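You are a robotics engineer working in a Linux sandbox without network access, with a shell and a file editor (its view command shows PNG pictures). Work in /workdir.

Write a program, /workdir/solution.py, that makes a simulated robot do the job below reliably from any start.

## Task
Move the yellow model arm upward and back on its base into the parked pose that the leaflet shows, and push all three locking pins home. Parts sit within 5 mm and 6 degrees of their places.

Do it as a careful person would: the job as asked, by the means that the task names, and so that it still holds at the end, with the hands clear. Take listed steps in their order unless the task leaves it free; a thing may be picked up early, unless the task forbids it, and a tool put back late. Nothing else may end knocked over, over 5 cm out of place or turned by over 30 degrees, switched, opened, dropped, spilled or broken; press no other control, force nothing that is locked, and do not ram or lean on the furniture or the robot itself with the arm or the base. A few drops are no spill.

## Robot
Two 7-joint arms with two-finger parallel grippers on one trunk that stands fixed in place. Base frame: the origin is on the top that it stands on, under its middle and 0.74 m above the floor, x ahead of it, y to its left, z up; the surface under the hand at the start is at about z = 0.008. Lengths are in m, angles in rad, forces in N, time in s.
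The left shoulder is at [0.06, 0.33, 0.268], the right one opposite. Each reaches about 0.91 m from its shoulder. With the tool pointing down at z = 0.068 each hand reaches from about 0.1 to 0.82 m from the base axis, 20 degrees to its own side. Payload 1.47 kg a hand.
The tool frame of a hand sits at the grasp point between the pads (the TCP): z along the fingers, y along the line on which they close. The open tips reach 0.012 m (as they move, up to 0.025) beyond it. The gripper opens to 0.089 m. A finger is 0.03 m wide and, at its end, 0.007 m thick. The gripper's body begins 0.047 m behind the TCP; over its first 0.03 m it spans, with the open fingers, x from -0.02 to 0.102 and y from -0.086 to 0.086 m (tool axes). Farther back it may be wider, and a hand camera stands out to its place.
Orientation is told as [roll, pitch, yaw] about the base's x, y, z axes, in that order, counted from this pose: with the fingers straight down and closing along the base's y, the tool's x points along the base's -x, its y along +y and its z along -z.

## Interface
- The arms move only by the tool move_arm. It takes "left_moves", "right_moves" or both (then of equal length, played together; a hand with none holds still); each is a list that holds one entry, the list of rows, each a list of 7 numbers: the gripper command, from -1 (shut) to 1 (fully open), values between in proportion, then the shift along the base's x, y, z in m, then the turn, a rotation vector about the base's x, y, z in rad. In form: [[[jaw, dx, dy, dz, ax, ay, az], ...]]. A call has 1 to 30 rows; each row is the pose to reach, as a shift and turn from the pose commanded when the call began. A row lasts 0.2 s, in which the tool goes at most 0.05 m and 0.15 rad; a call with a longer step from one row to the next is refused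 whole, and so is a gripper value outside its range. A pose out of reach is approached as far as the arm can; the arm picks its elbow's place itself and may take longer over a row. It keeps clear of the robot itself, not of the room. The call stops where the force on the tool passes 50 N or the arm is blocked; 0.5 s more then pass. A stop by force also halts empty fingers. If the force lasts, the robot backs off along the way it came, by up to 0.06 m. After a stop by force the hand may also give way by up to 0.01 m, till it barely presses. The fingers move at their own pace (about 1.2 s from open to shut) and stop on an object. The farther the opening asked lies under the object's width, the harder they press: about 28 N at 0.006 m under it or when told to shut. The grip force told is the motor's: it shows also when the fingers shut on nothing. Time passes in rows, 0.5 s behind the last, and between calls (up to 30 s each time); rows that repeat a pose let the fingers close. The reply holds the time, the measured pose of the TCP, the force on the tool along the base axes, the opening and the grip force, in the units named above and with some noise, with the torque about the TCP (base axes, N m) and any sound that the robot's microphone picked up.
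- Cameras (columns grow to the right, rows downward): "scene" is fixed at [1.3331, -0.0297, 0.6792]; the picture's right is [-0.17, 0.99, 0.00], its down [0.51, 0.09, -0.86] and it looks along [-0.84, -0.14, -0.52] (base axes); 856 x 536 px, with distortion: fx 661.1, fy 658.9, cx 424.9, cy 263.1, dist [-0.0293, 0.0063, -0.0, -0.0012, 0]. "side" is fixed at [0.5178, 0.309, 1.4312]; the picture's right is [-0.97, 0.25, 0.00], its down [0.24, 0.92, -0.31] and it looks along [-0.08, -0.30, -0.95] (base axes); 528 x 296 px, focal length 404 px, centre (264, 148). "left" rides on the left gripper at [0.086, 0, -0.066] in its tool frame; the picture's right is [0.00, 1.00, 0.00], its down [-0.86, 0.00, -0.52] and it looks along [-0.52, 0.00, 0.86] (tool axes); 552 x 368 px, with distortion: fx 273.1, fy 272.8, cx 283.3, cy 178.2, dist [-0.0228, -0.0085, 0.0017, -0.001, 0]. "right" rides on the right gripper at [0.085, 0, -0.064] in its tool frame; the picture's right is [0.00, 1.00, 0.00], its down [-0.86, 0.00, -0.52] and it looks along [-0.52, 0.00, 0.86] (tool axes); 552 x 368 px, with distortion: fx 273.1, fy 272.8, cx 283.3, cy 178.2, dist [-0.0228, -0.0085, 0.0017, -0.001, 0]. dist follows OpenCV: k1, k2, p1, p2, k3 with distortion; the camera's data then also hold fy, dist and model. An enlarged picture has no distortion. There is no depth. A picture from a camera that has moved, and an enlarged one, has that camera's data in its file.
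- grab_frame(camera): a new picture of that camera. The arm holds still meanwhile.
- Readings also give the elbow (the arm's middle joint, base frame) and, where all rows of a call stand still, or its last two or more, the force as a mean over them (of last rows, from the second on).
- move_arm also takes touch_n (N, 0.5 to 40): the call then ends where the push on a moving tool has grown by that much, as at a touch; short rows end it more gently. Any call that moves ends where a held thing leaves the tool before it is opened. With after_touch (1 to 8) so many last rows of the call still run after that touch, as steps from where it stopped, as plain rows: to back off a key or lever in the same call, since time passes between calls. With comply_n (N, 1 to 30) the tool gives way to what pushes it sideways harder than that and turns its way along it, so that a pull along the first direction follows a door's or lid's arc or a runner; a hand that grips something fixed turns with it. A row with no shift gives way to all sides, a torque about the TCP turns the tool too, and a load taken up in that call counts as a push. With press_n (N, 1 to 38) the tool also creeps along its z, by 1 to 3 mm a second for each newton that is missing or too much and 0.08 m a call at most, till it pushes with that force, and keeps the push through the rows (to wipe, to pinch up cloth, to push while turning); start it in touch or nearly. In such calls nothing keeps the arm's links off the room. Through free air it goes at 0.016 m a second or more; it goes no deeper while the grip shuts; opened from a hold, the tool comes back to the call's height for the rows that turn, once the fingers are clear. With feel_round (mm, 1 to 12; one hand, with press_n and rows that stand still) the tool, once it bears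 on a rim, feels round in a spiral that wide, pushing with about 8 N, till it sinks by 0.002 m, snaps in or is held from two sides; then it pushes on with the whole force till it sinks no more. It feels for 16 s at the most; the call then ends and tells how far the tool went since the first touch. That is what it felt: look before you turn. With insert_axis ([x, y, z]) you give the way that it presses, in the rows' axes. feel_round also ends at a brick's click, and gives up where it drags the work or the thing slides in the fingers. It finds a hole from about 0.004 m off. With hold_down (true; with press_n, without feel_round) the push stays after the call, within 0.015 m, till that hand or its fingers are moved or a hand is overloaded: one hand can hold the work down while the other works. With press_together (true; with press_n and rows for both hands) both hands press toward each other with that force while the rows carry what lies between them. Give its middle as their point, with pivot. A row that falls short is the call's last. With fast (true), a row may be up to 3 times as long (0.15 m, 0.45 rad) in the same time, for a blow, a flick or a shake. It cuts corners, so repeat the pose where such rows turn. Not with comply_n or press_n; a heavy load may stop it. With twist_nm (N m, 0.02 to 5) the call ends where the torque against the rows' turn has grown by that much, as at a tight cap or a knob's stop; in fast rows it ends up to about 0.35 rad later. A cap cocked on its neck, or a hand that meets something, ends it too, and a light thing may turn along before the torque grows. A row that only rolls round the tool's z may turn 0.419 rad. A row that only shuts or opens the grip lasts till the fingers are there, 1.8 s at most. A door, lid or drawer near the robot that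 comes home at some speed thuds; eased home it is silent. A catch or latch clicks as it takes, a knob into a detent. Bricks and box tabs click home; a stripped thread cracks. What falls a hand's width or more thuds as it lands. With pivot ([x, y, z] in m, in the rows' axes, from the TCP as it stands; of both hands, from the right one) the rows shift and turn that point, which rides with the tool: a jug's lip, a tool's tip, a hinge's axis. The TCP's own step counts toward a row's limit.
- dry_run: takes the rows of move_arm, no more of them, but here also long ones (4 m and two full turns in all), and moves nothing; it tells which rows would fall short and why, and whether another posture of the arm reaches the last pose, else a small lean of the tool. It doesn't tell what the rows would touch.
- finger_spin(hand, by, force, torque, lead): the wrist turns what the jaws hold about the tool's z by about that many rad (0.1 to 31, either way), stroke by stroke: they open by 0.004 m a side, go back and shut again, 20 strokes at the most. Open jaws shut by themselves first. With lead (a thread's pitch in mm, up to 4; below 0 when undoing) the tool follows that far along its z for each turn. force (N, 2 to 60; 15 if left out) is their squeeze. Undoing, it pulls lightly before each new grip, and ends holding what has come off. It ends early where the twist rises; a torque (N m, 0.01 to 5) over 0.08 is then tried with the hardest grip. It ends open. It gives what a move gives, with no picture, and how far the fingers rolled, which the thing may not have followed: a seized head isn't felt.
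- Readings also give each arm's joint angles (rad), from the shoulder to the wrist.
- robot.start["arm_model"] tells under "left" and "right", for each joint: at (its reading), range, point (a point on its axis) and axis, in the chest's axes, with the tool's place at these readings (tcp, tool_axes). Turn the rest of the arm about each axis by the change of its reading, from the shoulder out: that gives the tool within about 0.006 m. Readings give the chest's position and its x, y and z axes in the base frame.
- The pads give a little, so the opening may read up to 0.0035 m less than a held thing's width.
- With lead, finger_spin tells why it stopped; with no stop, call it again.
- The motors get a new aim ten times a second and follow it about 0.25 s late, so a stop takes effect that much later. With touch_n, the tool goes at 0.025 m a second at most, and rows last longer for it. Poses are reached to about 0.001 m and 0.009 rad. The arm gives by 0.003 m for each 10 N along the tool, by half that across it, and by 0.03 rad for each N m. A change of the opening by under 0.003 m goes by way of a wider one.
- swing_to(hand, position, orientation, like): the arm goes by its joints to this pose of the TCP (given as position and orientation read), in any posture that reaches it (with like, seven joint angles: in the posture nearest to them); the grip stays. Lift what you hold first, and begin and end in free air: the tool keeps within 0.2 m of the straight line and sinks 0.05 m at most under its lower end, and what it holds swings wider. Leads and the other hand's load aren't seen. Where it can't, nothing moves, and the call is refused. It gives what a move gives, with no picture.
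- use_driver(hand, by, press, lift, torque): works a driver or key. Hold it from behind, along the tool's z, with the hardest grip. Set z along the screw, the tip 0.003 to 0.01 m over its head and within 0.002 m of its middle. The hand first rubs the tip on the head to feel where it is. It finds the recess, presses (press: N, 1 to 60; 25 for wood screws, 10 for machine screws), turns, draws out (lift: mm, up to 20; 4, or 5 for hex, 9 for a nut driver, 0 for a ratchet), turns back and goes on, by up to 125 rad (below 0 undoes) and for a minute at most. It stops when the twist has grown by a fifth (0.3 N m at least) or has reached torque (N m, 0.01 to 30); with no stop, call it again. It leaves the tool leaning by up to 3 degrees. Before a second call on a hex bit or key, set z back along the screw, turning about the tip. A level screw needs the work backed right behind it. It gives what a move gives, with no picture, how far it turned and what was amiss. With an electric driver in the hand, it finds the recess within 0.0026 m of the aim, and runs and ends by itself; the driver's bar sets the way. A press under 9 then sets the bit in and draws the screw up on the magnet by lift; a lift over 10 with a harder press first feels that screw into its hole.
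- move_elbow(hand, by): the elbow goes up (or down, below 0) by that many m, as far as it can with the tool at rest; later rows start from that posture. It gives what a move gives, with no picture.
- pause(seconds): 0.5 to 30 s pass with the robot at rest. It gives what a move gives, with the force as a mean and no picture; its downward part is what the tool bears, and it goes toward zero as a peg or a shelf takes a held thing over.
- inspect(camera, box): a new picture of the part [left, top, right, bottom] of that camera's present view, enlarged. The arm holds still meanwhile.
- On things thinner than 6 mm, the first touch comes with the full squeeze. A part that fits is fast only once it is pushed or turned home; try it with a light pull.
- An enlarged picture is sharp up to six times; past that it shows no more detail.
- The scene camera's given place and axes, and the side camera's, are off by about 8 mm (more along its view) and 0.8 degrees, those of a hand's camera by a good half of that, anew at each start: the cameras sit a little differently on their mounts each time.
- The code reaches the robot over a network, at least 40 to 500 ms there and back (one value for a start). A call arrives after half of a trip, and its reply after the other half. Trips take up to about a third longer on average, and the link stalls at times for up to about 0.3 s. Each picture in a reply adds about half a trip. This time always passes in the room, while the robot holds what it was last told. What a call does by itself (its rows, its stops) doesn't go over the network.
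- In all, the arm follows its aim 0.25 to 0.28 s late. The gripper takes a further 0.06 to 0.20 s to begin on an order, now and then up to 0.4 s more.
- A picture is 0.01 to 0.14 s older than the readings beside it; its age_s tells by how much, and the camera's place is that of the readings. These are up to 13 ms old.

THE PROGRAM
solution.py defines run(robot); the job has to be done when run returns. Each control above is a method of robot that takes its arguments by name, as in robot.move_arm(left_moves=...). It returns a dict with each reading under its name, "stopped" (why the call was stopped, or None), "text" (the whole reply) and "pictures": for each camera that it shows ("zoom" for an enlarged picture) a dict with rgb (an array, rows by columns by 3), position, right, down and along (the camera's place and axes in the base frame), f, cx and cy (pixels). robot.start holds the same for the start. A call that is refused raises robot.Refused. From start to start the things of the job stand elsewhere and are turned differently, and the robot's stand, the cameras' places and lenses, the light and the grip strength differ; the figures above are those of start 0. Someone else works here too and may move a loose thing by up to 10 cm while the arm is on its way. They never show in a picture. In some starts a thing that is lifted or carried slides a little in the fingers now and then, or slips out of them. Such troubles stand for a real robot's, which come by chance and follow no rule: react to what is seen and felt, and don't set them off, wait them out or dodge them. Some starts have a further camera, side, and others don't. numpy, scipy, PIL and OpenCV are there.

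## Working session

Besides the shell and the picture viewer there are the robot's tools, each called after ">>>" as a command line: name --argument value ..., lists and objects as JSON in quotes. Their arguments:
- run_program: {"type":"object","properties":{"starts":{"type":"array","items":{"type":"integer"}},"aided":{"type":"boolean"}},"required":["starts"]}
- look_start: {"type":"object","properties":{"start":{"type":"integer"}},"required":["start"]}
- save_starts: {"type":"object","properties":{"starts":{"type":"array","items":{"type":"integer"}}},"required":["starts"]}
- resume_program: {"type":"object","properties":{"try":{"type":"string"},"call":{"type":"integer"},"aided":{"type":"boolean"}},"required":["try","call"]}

Start 0 reads:
time_s: 0.0
left_position: [0.3804, 0.0932, 0.3096]
left_orientation: [0.0, 0.0, 0.0]
left_ft_force: [0.5, 1.4, 0.5]
left_ft_torque: [0.01, 0.0, -0.01]
left_width: 0.0889
left_grasp_force: 0.1
left_joint angles: [0.822, -0.278, -0.162, 2.089, -0.045, 1.326, -2.464]
left_elbow: [0.0442, 0.3577, 0.5653]
right_position: [0.3802, -0.2638, 0.3266]
right_orientation: [0.0, 0.0, 0.0]
right_ft_force: [0.0, -0.6, 0.0]
right_ft_torque: [0.0, 0.01, 0.0]
right_width: 0.0888
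right_grasp_force: 0.1
right_joint angles: [1.091, -0.688, -0.627, 2.22, -0.382, 1.513, -2.538]
right_elbow: [0.0148, -0.4791, 0.5201]
chest position: [-0.0002, -0.0, 0.268]
chest axes: [[1.0, 0.0, 0.0], [0.0, 1.0, 0.0], [0.0, 0.0, 1.0]]
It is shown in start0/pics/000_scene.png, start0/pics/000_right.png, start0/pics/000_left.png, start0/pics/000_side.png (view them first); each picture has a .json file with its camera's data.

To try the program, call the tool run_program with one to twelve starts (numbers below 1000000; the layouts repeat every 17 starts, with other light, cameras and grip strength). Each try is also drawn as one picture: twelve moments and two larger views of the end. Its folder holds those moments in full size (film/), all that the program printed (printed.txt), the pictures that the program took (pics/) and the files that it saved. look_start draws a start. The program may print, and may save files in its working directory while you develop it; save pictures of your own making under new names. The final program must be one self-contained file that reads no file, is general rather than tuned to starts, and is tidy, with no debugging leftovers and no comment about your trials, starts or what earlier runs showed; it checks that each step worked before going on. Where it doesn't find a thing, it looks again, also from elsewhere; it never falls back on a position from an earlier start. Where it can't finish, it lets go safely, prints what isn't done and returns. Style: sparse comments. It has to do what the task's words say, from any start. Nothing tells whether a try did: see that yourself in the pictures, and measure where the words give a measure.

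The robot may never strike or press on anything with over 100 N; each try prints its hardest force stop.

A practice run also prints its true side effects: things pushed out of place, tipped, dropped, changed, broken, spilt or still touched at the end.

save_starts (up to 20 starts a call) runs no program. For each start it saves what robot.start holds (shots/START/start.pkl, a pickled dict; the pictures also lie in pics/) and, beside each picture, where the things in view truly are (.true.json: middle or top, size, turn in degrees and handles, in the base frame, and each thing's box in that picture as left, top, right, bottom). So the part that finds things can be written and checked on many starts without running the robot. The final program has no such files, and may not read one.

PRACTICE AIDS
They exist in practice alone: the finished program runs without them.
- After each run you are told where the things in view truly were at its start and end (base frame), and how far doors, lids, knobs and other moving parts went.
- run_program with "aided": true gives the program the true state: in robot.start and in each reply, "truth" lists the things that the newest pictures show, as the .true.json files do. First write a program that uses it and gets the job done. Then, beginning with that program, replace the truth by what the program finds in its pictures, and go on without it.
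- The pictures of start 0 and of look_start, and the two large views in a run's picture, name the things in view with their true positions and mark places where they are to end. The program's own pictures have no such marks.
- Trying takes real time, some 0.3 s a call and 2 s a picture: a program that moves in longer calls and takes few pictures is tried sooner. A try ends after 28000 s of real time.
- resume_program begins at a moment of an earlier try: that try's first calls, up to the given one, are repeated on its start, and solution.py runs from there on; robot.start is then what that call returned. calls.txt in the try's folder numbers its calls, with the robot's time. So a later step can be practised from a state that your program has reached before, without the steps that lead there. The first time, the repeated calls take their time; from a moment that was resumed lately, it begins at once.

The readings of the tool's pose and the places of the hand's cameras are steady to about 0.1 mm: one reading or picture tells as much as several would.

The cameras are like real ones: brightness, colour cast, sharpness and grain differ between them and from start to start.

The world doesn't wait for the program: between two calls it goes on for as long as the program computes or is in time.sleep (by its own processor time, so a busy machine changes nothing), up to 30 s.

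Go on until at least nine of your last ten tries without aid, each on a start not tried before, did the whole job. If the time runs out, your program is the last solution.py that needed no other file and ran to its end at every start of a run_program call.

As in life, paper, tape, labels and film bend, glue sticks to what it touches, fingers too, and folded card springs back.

```bash
cd /workdir; ls -laR . | head -50; cat start0/pics/*.json; nproc; free -g
```

```text
.:
total 16
drwxr-xr-x  4 agent agent 4096 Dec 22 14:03 .
drwxr-xr-x 22 root  root  4096 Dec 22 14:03 ..
drwxr-xr-x  2 agent agent 4096 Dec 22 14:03 pics
drwxr-xr-x  3 agent agent 4096 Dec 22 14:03 start0

./pics:
total 8
drwxr-xr-x 2 agent agent 4096 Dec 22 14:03 .
drwxr-xr-x 4 agent agent 4096 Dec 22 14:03 ..

./start0:
total 12
drwxr-xr-x 3 agent agent 4096 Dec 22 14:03 .
drwxr-xr-x 4 agent agent 4096 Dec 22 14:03 ..
drwxr-xr-x 2 agent agent 4096 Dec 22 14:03 pics

./start0/pics:
total 1376
drwxr-xr-x 2 agent agent   4096 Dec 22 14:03 .
drwxr-xr-x 3 agent agent   4096 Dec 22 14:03 ..
-rw-r--r-- 1 agent agent    273 Jan  1  1970 000_left.json
-rw-r--r-- 1 agent agent 248259 Jan  1  1970 000_left.png
-rw-r--r-- 1 agent agent    273 Jan  1  1970 000_right.json
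-rw-r--r-- 1 agent agent 266173 Jan  1  1970 000_right.png
-rw-r--r-- 1 agent agent    274 Jan  1  1970 000_scene.json
-rw-r--r-- 1 agent agent 638283 Jan  1  1970 000_scene.png
-rw-r--r-- 1 agent agent    194 Jan  1  1970 000_side.json
-rw-r--r-- 1 agent agent 227254 Jan  1  1970 000_side.png
{"position": [0.2938, 0.0932, 0.3753], "right": [0.0001, 1.0, 0.0024], "down": [0.8559, -0.0013, 0.5171], "along": [0.5171, 0.002, -0.8559], "f": 273.1, "cx": 283.3, "cy": 178.2, "fy": 272.8, "dist": [-0.0228, -0.0085, 0.0017, -0.001, 0], "model": "radial", "age_s": 0.026}{"position": [0.2957, -0.2638, 0.3911], "right": [0.0003, 1.0, 0.0024], "down": [0.856, -0.0015, 0.5169], "along": [0.5169, 0.0019, -0.856], "f": 273.1, "cx": 283.3, "cy": 178.2, "fy": 272.8, "dist": [-0.0228, -0.0085, 0.0017, -0.001, 0], "model": "radial", "age_s": 0.038}{"position": [1.3331, -0.0297, 0.6792], "right": [-0.1667, 0.986, 0.0], "down": [0.5086, 0.086, -0.8567], "along": [-0.8447, -0.1428, -0.5158], "f": 661.1, "cx": 424.9, "cy": 263.1, "fy": 658.9, "dist": [-0.0293, 0.0063, -0.0, -0.0012, 0], "model": "radial", "age_s": 0.086}{"position": [0.5178, 0.309, 1.4312], "right": [-0.9675, 0.2531, 0.0], "down": [0.2404, 0.9191, -0.3123], "along": [-0.079, -0.3022, -0.95], "f": 403.6, "cx": 264.0, "cy": 148.0, "age_s": 0.044}2
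               total        used        free      shared  buff/cache   available
Mem:               3           0           3           0           0           3
Swap:              0           0           0
```

View /workdir/start0/pics/000_scene.png

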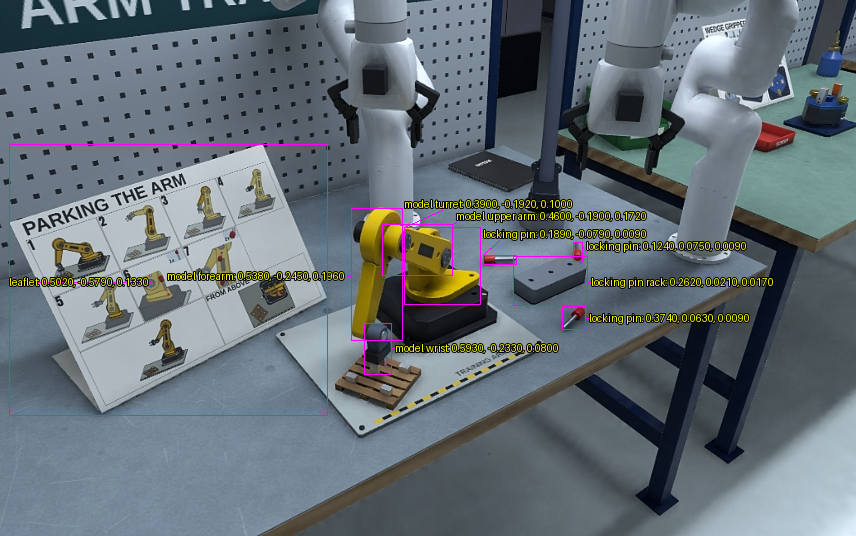

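View /workdir/start0/pics/000_right.png

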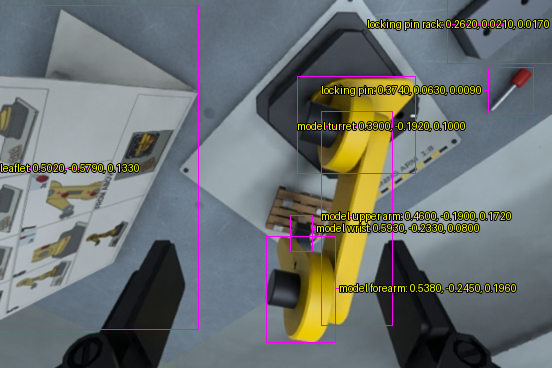

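View /workdir/start0/pics/000_left.png

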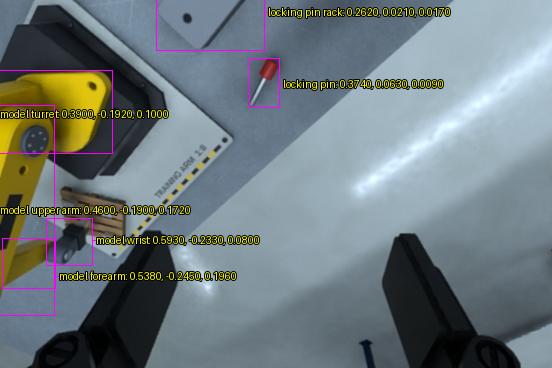

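View /workdir/start0/pics/000_side.png

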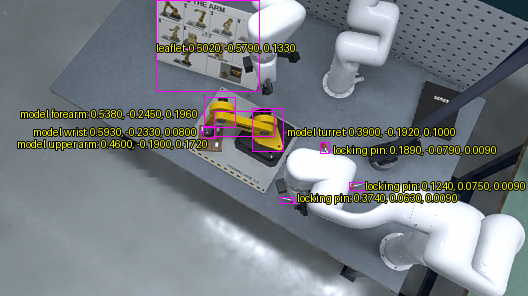

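>>> save_starts --starts '[0,1,2,3,4,5,6,7,8,9,10,11,12,13,14,15,16]'

```text
shots/0: start.pkl, pics/000_scene.true.json, pics/000_right.true.json, pics/000_left.true.json, pics/000_side.true.json
shots/1: start.pkl, pics/000_scene.true.json, pics/000_right.true.json, pics/000_left.true.json, pics/000_side.true.json
shots/2: start.pkl, pics/000_scene.true.json, pics/000_right.true.json, pics/000_left.true.json, pics/000_side.true.json
shots/3: start.pkl, pics/000_scene.true.json, pics/000_right.true.json, pics/000_left.true.json, pics/000_side.true.json
shots/4: start.pkl, pics/000_scene.true.json, pics/000_right.true.json, pics/000_left.true.json, pics/000_side.true.json
shots/5: start.pkl, pics/000_scene.true.json, pics/000_right.true.json, pics/000_left.true.json, pics/000_side.true.json
shots/6: start.pkl, pics/000_scene.true.json, pics/000_right.true.json, pics/000_left.true.json, pics/000_side.true.json
shots/7: start.pkl, pics/000_scene.true.json, pics/000_right.true.json, pics/000_left.true.json, pics/000_side.true.json
shots/8: start.pkl, pics/000_scene.true.json, pics/000_right.true.json, pics/000_left.true.json, pics/000_side.true.json
shots/9: start.pkl, pics/000_scene.true.json, pics/000_right.true.json, pics/000_left.true.json, pics/000_side.true.json
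shots/10: start.pkl, pics/000_scene.true.json, pics/000_right.true.json, pics/000_left.true.json, pics/000_side.true.json
shots/11: start.pkl, pics/000_scene.true.json, pics/000_right.true.json, pics/000_left.true.json, pics/000_side.true.json
shots/12: start.pkl, pics/000_scene.true.json, pics/000_right.true.json, pics/000_left.true.json, pics/000_side.true.json
shots/13: start.pkl, pics/000_scene.true.json, pics/000_right.true.json, pics/000_left.true.json, pics/000_side.true.json
shots/14: start.pkl, pics/000_scene.true.json, pics/000_right.true.json, pics/000_left.true.json, pics/000_side.true.json
shots/15: start.pkl, pics/000_scene.true.json, pics/000_right.true.json, pics/000_left.true.json, pics/000_side.true.json
shots/16: start.pkl, pics/000_scene.true.json, pics/000_right.true.json, pics/000_left.true.json, pics/000_side.true.json
```

```bash
cd /workdir; cat > solution.py <<'EOF'
import numpy as np
def run(robot):
    print(robot.start.keys())
    print(robot.start['text'])
    print(robot.start['arm_model'])
    for box in ([0,130,340,420],[10,190,170,300],[130,160,290,270],[40,250,200,360],[170,220,330,330],[100,300,260,410],[270,190,560,440]):
        r = robot.inspect(camera="scene", box=box)
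        print(r['text'])
        print({k:(v.shape if k=='rgb' else v) for k,v in r['pictures']['zoom'].items()})
EOF
```

```text
(no output)
```

>>> run_program --starts '[0]' --aided true

```text
start 0: the program ran to its end; ended at 1 s after 7 calls; force stops 0; side effects: none; picture: runs/002_start0/film.png
truly, at the start (base frame, m): locking pin middle [0.124, 0.075, 0.009], turned 90.0 degrees; locking pin middle [0.189, -0.079, 0.009], turned 14.0 degrees; locking pin middle [0.374, 0.063, 0.009], turned -119.0 degrees; model upper arm middle [0.46, -0.19, 0.172], turned to -55.0 degrees (shut -55.0, open 18.0); model forearm middle [0.538, -0.245, 0.196], turned to -98.0 degrees (shut -148.0, open -60.0); model turret middle [0.39, -0.192, 0.1], turned to 28.0 degrees (shut -40.0, open 60.0); locking pin rack middle [0.262, 0.021, 0.017], turned 135.0 degrees; model wrist middle [0.593, -0.233, 0.08], turned to -27.0 degrees (shut -50.0, open 35.0); leaflet middle [0.502, -0.579, 0.133], turned 146.0 degrees
truly, at the end (base frame, m): locking pin middle [0.124, 0.075, 0.009], turned 90.0 degrees; locking pin middle [0.189, -0.079, 0.009], turned 14.0 degrees; locking pin middle [0.374, 0.063, 0.009], turned -119.0 degrees; model upper arm middle [0.46, -0.19, 0.172], turned to -55.0 degrees (shut -55.0, open 18.0); model forearm middle [0.538, -0.245, 0.196], turned to -98.0 degrees (shut -148.0, open -60.0); model turret middle [0.39, -0.192, 0.1], turned to 28.0 degrees (shut -40.0, open 60.0); locking pin rack middle [0.262, 0.021, 0.017], turned 135.0 degrees; model wrist middle [0.593, -0.233, 0.08], turned to -27.0 degrees (shut -50.0, open 35.0); leaflet middle [0.502, -0.579, 0.133], turned 146.0 degrees
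truly, parts that move: model upper arm turns from -55 (shut) to 18 (open) degrees: -55 at the start, -55 to -55 on the way, -55 at the end; model forearm turns from -148 (shut) to -60 (open) degrees: -98 at the start, -98 to -98 on the way, -98 at the end; model turret turns from -40 (shut) to 60 (open) degrees: 28 at the start, 28 to 28 on the way, 28 at the end; model wrist turns from -50 (shut) to 35 (open) degrees: -27 at the start, -27 to -27 on the way, -27 at the end
': [[0.0, 0.0, 1.0], [-0.887, 0.4619, 0.0], [-0.2932, -0.563, 0.7727], [-0.5098, 0.7758, 0.3718], [0.8214, 0.5675, -0.0577], [-0.5684, 0.8227, -0.0001], [0.0, -0.0001, -1.0]], 'slides': [False, False, False, False, False, False, False], 'tcp': [0.3802, -0.2638, 0.0587], 'tool_axes': [[-1.0, 0.0001, 0.0], [0.0001, 1.0, -0.0001], [0.0, -0.0001, -1.0]]}}
1.82 times; it has an f, cx and cy of its own
{'position': array([ 1.3331, -0.0297,  0.6792]), 'right': array([-0.1667,  0.986 ,  0.    ]), 'down': array([ 0.5086,  0.086 , -0.8567]), 'along': array([-0.8447, -0.1428, -0.5158]), 'f': 1205.9, 'cx': 813.5, 'cy': 246.1, 'age_s': 0.099, 'rgb': (537, 856, 3)}
4.82 times; it has an f, cx and cy of its own
{'position': array([ 1.3331, -0.0297,  0.6792]), 'right': array([-0.1667,  0.986 ,  0.    ]), 'down': array([ 0.5086,  0.086 , -0.8567]), 'along': array([-0.8447, -0.1428, -0.5158]), 'f': 3183.6, 'cx': 2051.1, 'cy': 356.6, 'age_s': 0.046, 'rgb': (537, 856, 3)}
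4.83 times; it has an f, cx and cy of its own
{'position': array([ 1.3331, -0.0297,  0.6792]), 'right': array([-0.1667,  0.986 ,  0.    ]), 'down': array([ 0.5086,  0.086 , -0.8567]), 'along': array([-0.8447, -0.1428, -0.5158]), 'f': 3195.5, 'cx': 1470.1, 'cy': 502.7, 'age_s': 0.09, 'rgb': (537, 856, 3)}
4.82 times; it has an f, cx and cy of its own
{'position': array([ 1.3331, -0.0297,  0.6792]), 'right': array([-0.1667,  0.986 ,  0.    ]), 'down': array([ 0.5086,  0.086 , -0.8567]), 'along': array([-0.8447, -0.1428, -0.5158]), 'f': 3188.4, 'cx': 1906.7, 'cy': 63.7, 'age_s': 0.057, 'rgb': (537, 856, 3)}
4.85 times; it has an f, cx and cy of its own
{'position': array([ 1.3331, -0.0297,  0.6792]), 'right': array([-0.1667,  0.986 ,  0.    ]), 'down': array([ 0.5086,  0.086 , -0.8567]), 'along': array([-0.8447, -0.1428, -0.5158]), 'f': 3205.1, 'cx': 1277.6, 'cy': 210.1, 'age_s': 0.091, 'rgb': (537, 856, 3)}
4.82 times; it has an f, cx and cy of its own
{'position': array([ 1.3331, -0.0297,  0.6792]), 'right': array([-0.1667,  0.986 ,  0.    ]), 'down': array([ 0.5086,  0.086 , -0.8567]), 'along': array([-0.8447, -0.1428, -0.5158]), 'f': 3186.0, 'cx': 1613.2, 'cy': -178.6, 'age_s': 0.058, 'rgb': (537, 856, 3)}
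2.13 times; it has an f, cx and cy of its own
{'position': array([ 1.3331, -0.0297,  0.6792]), 'right': array([-0.1667,  0.986 ,  0.    ]), 'down': array([ 0.5086,  0.086 , -0.8567]), 'along': array([-0.8447, -0.1428, -0.5158]), 'f': 1409.7, 'cx': 448.7, 'cy': 156.6, 'age_s': 0.081, 'rgb': (537, 856, 3)}
```

```bash
cd /workdir; ls -R runs | head -60; cat runs/002_start0/printed.txt | head -80; cat shots/0/pics/000_scene.true.json; ls shots/0/pics
```

```text
runs:
002_start0

runs/002_start0:
calls.txt
film
film.png
pics
printed.txt
solution.py

runs/002_start0/film:
00_0s.png
01_0s.png
02_0s.png
03_0s.png
04_0s.png
05_0s.png
06_1s.png
07_1s.png
08_1s.png
09_1s.png
10_1s.png
11_1s.png

runs/002_start0/pics:
000_left.json
000_left.png
000_right.json
000_right.png
000_scene.json
000_scene.png
000_side.json
000_side.png
001_zoom.json
001_zoom.png
002_zoom.json
002_zoom.png
003_zoom.json
003_zoom.png
004_zoom.json
004_zoom.png
005_zoom.json
005_zoom.png
006_zoom.json
006_zoom.png
007_zoom.json
007_zoom.png
dict_keys(['stopped', 'text', 'time_s', 'left_position', 'left_orientation', 'left_ft_force', 'left_ft_torque', 'left_width', 'left_grasp_force', 'left_joint angles', 'left_elbow', 'right_position', 'right_orientation', 'right_ft_force', 'right_ft_torque', 'right_width', 'right_grasp_force', 'right_joint angles', 'right_elbow', 'chest position', 'chest axes', 'truth', 'pictures', 'arm_model'])
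time_s: 0.0
left_position: [0.3804, 0.0932, 0.3096]
left_orientation: [0.0, 0.0, 0.0]
left_ft_force: [0.5, 1.4, 0.5]
left_ft_torque: [0.01, 0.0, -0.01]
left_width: 0.0889
left_grasp_force: 0.1
left_joint angles: [0.822, -0.278, -0.162, 2.089, -0.045, 1.326, -2.464]
left_elbow: [0.0442, 0.3577, 0.5653]
right_position: [0.3802, -0.2638, 0.3266]
right_orientation: [0.0, 0.0, 0.0]
right_ft_force: [0.0, -0.6, 0.0]
right_ft_torque: [0.0, 0.01, 0.0]
right_width: 0.0888
right_grasp_force: 0.1
right_joint angles: [1.091, -0.688, -0.627, 2.22, -0.382, 1.513, -2.538]
right_elbow: [0.0148, -0.4791, 0.5201]
chest position: [-0.0002, -0.0, 0.268]
chest axes: [[1.0, 0.0, 0.0], [0.0, 1.0, 0.0], [0.0, 0.0, 1.0]]
{'left': {'at': [0.82292, -0.27768, -0.16214, 2.08916, -0.04555, 1.32697, -2.46388], 'range': [[-3.05433, 3.05433], [-2.02458, 2.05949], [-3.05433, 3.05433], [-0.05236, 3.15905], [-3.05433, 3.05433], [-1.65806, 3.10669], [-3.05433, 3.05433]], 'point': [[0.06, 0.33, 0.0], [0.06, 0.33, 0.0], [0.0054, 0.3889, 0.2818], [0.0455, 0.3581, 0.296], [0.3212, 0.1407, 0.2884], [0.3212, 0.1407, 0.2884], [0.3804, 0.0931, 0.1914]], 'axis': [[0.0, 0.0, -1.0], [0.7331, 0.6801, 0.0], [0.1864, -0.2009, -0.9617], [0.6178, 0.7851, -0.0443], [-0.7559, 0.6085, 0.2415], [0.6271, 0.779, 0.0], [0.0, 0.0, 1.0]], 'slides': [False, False, False, False, False, False, False], 'tcp': [0.3804, 0.0931, 0.0416], 'tool_axes': [[-1.0, 0.0, 0.0], [0.0, 1.0, 0.0], [0.0, 0.0, -1.0]]}, 'right': {'at': [1.09066, -0.68766, -0.62588, 2.22041, -0.3817, 1.51303, -2.53684], 'range': [[-3.05433, 3.05433], [-2.02458, 2.05949], [-3.05433, 3.05433], [-0.05236, 3.15905], [-3.05433, 3.05433], [-1.65806, 3.10669], [-3.05433, 3.05433]], 'point': [[0.06, -0.33, 0.0], [0.06, -0.33, 0.0], [-0.0259, -0.495, 0.2264], [0.0166, -0.48, 0.2534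], [0.3177, -0.307, 0.3055], [0.3177, -0.307, 0.3055], [0.3802, -0.2638, 0.2085]], 'axis': [[0.0, 0.0, 1.0], [-0.887, 0.4619, 0.0], [-0.2932, -0.563, 0.7727], [-0.5098, 0.7758, 0.3718], [0.8214, 0.5675, -0.0577], [-0.5684, 0.8227, -0.0001], [0.0, -0.0001, -1.0]], 'slides': [False, False, False, False, False, False, False], 'tcp': [0.3802, -0.2638, 0.0587], 'tool_axes': [[-1.0, 0.0001, 0.0], [0.0001, 1.0, -0.0001], [0.0, -0.0001, -1.0]]}}
1.82 times; it has an f, cx and cy of its own
{'position': array([ 1.3331, -0.0297,  0.6792]), 'right': array([-0.1667,  0.986 ,  0.    ]), 'down': array([ 0.5086,  0.086 , -0.8567]), 'along': array([-0.8447, -0.1428, -0.5158]), 'f': 1205.9, 'cx': 813.5, 'cy': 246.1, 'age_s': 0.099, 'rgb': (537, 856, 3)}
4.82 times; it has an f, cx and cy of its own
{'position': array([ 1.3331, -0.0297,  0.6792]), 'right': array([-0.1667,  0.986 ,  0.    ]), 'down': array([ 0.5086,  0.086 , -0.8567]), 'along': array([-0.8447, -0.1428, -0.5158]), 'f': 3183.6, 'cx': 2051.1, 'cy': 356.6, 'age_s': 0.046, 'rgb': (537, 856, 3)}
4.83 times; it has an f, cx and cy of its own
{'position': array([ 1.3331, -0.0297,  0.6792]), 'right': array([-0.1667,  0.986 ,  0.    ]), 'down': array([ 0.5086,  0.086 , -0.8567]), 'along': array([-0.8447, -0.1428, -0.5158]), 'f': 3195.5, 'cx': 1470.1, 'cy': 502.7, 'age_s': 0.09, 'rgb': (537, 856, 3)}
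4.82 times; it has an f, cx and cy of its own
{'position': array([ 1.3331, -0.0297,  0.6792]), 'right': array([-0.1667,  0.986 ,  0.    ]), 'down': array([ 0.5086,  0.086 , -0.8567]), 'along': array([-0.8447, -0.1428, -0.5158]), 'f': 3188.4, 'cx': 1906.7, 'cy': 63.7, 'age_s': 0.057, 'rgb': (537, 856, 3)}
4.85 times; it has an f, cx and cy of its own
{'position': array([ 1.3331, -0.0297,  0.6792]), 'right': array([-0.1667,  0.986 ,  0.    ]), 'down': array([ 0.5086,  0.086 , -0.8567]), 'along': array([-0.8447, -0.1428, -0.5158]), 'f': 3205.1, 'cx': 1277.6, 'cy': 210.1, 'age_s': 0.091, 'rgb': (537, 856, 3)}
4.82 times; it has an f, cx and cy of its own
{'position': array([ 1.3331, -0.0297,  0.6792]), 'right': array([-0.1667,  0.986 ,  0.    ]), 'down': array([ 0.5086,  0.086 , -0.8567]), 'along': array([-0.8447, -0.1428, -0.5158]), 'f': 3186.0, 'cx': 1613.2, 'cy': -178.6, 'age_s': 0.058, 'rgb': (537, 856, 3)}
2.13 times; it has an f, cx and cy of its own
{'position': array([ 1.3331, -0.0297,  0.6792]), 'right': array([-0.1667,  0.986 ,  0.    ]), 'down': array([ 0.5086,  0.086 , -0.8567]), 'along': array([-0.8447, -0.1428, -0.5158]), 'f': 1409.7, 'cx': 448.7, 'cy': 156.6, 'age_s': 0.081, 'rgb': (537, 856, 3)}
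{"time_s": 0.0, "things": [{"name": "locking pin", "centre": [0.124, 0.075, 0.009], "size": [0.018, 0.018, 0.066], "yaw": 90.0, "tilt": 90, "foot_top_z": [0.0, 0.018], "box": [573, 242, 582, 261]}, {"name": "locking pin", "centre": [0.189, -0.079, 0.009], "size": [0.018, 0.018, 0.066], "yaw": 14.0, "tilt": 90, "foot_top_z": [-0.001, 0.019], "box": [483, 255, 516, 264]}, {"name": "locking pin", "centre": [0.374, 0.063, 0.009], "size": [0.018, 0.018, 0.066], "yaw": -119.0, "tilt": 90, "foot_top_z": [0.0, 0.018], "box": [562, 306, 585, 329]}, {"name": "model upper arm", "centre": [0.46, -0.19, 0.172], "moves": "turns", "axis": [-0.29, -0.96, 0.0], "pivot": [0.396, -0.184, 0.128], "now": -55.0, "shut_open": [-55.0, 18.0], "box": [382, 224, 452, 275]}, {"name": "model forearm", "centre": [0.538, -0.245, 0.196], "moves": "turns", "axis": [-0.29, -0.96, 0.0], "pivot": [0.529, -0.225, 0.226], "now": -98.0, "shut_open": [-148.0, -60.0], "box": [351, 208, 402, 340]}, {"name": "model turret", "centre": [0.39, -0.192, 0.1], "moves": "turns", "axis": [0.0, 0.0, 1.0], "pivot": [0.396, -0.184, 0.0], "now": 28.0, "shut_open": [-40.0, 60.0], "box": [404, 227, 480, 304]}, {"name": "locking pin rack", "centre": [0.262, 0.021, 0.017], "size": [0.14, 0.06, 0.034], "yaw": 135.0, "tilt": 0, "foot_top_z": [0.0, 0.034], "box": [513, 256, 587, 305]}, {"name": "model wrist", "centre": [0.593, -0.233, 0.08], "moves": "turns", "axis": [-0.29, -0.96, 0.0], "pivot": [0.59, -0.243, 0.101], "now": -27.0, "shut_open": [-50.0, 35.0], "box": [364, 323, 391, 374]}, {"name": "leaflet", "centre": [0.502, -0.579, 0.133], "size": [0.42, 0.193, 0.265], "yaw": 146.0, "tilt": 0, "foot_top_z": [0.0, 0.265], "box": [9, 144, 327, 415]}]}000_left.json
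000_left.png
000_left.true.json
000_right.json
000_right.png
000_right.true.json
000_scene.json
000_scene.png
000_scene.true.json
000_side.json
000_side.png
000_side.true.json
```

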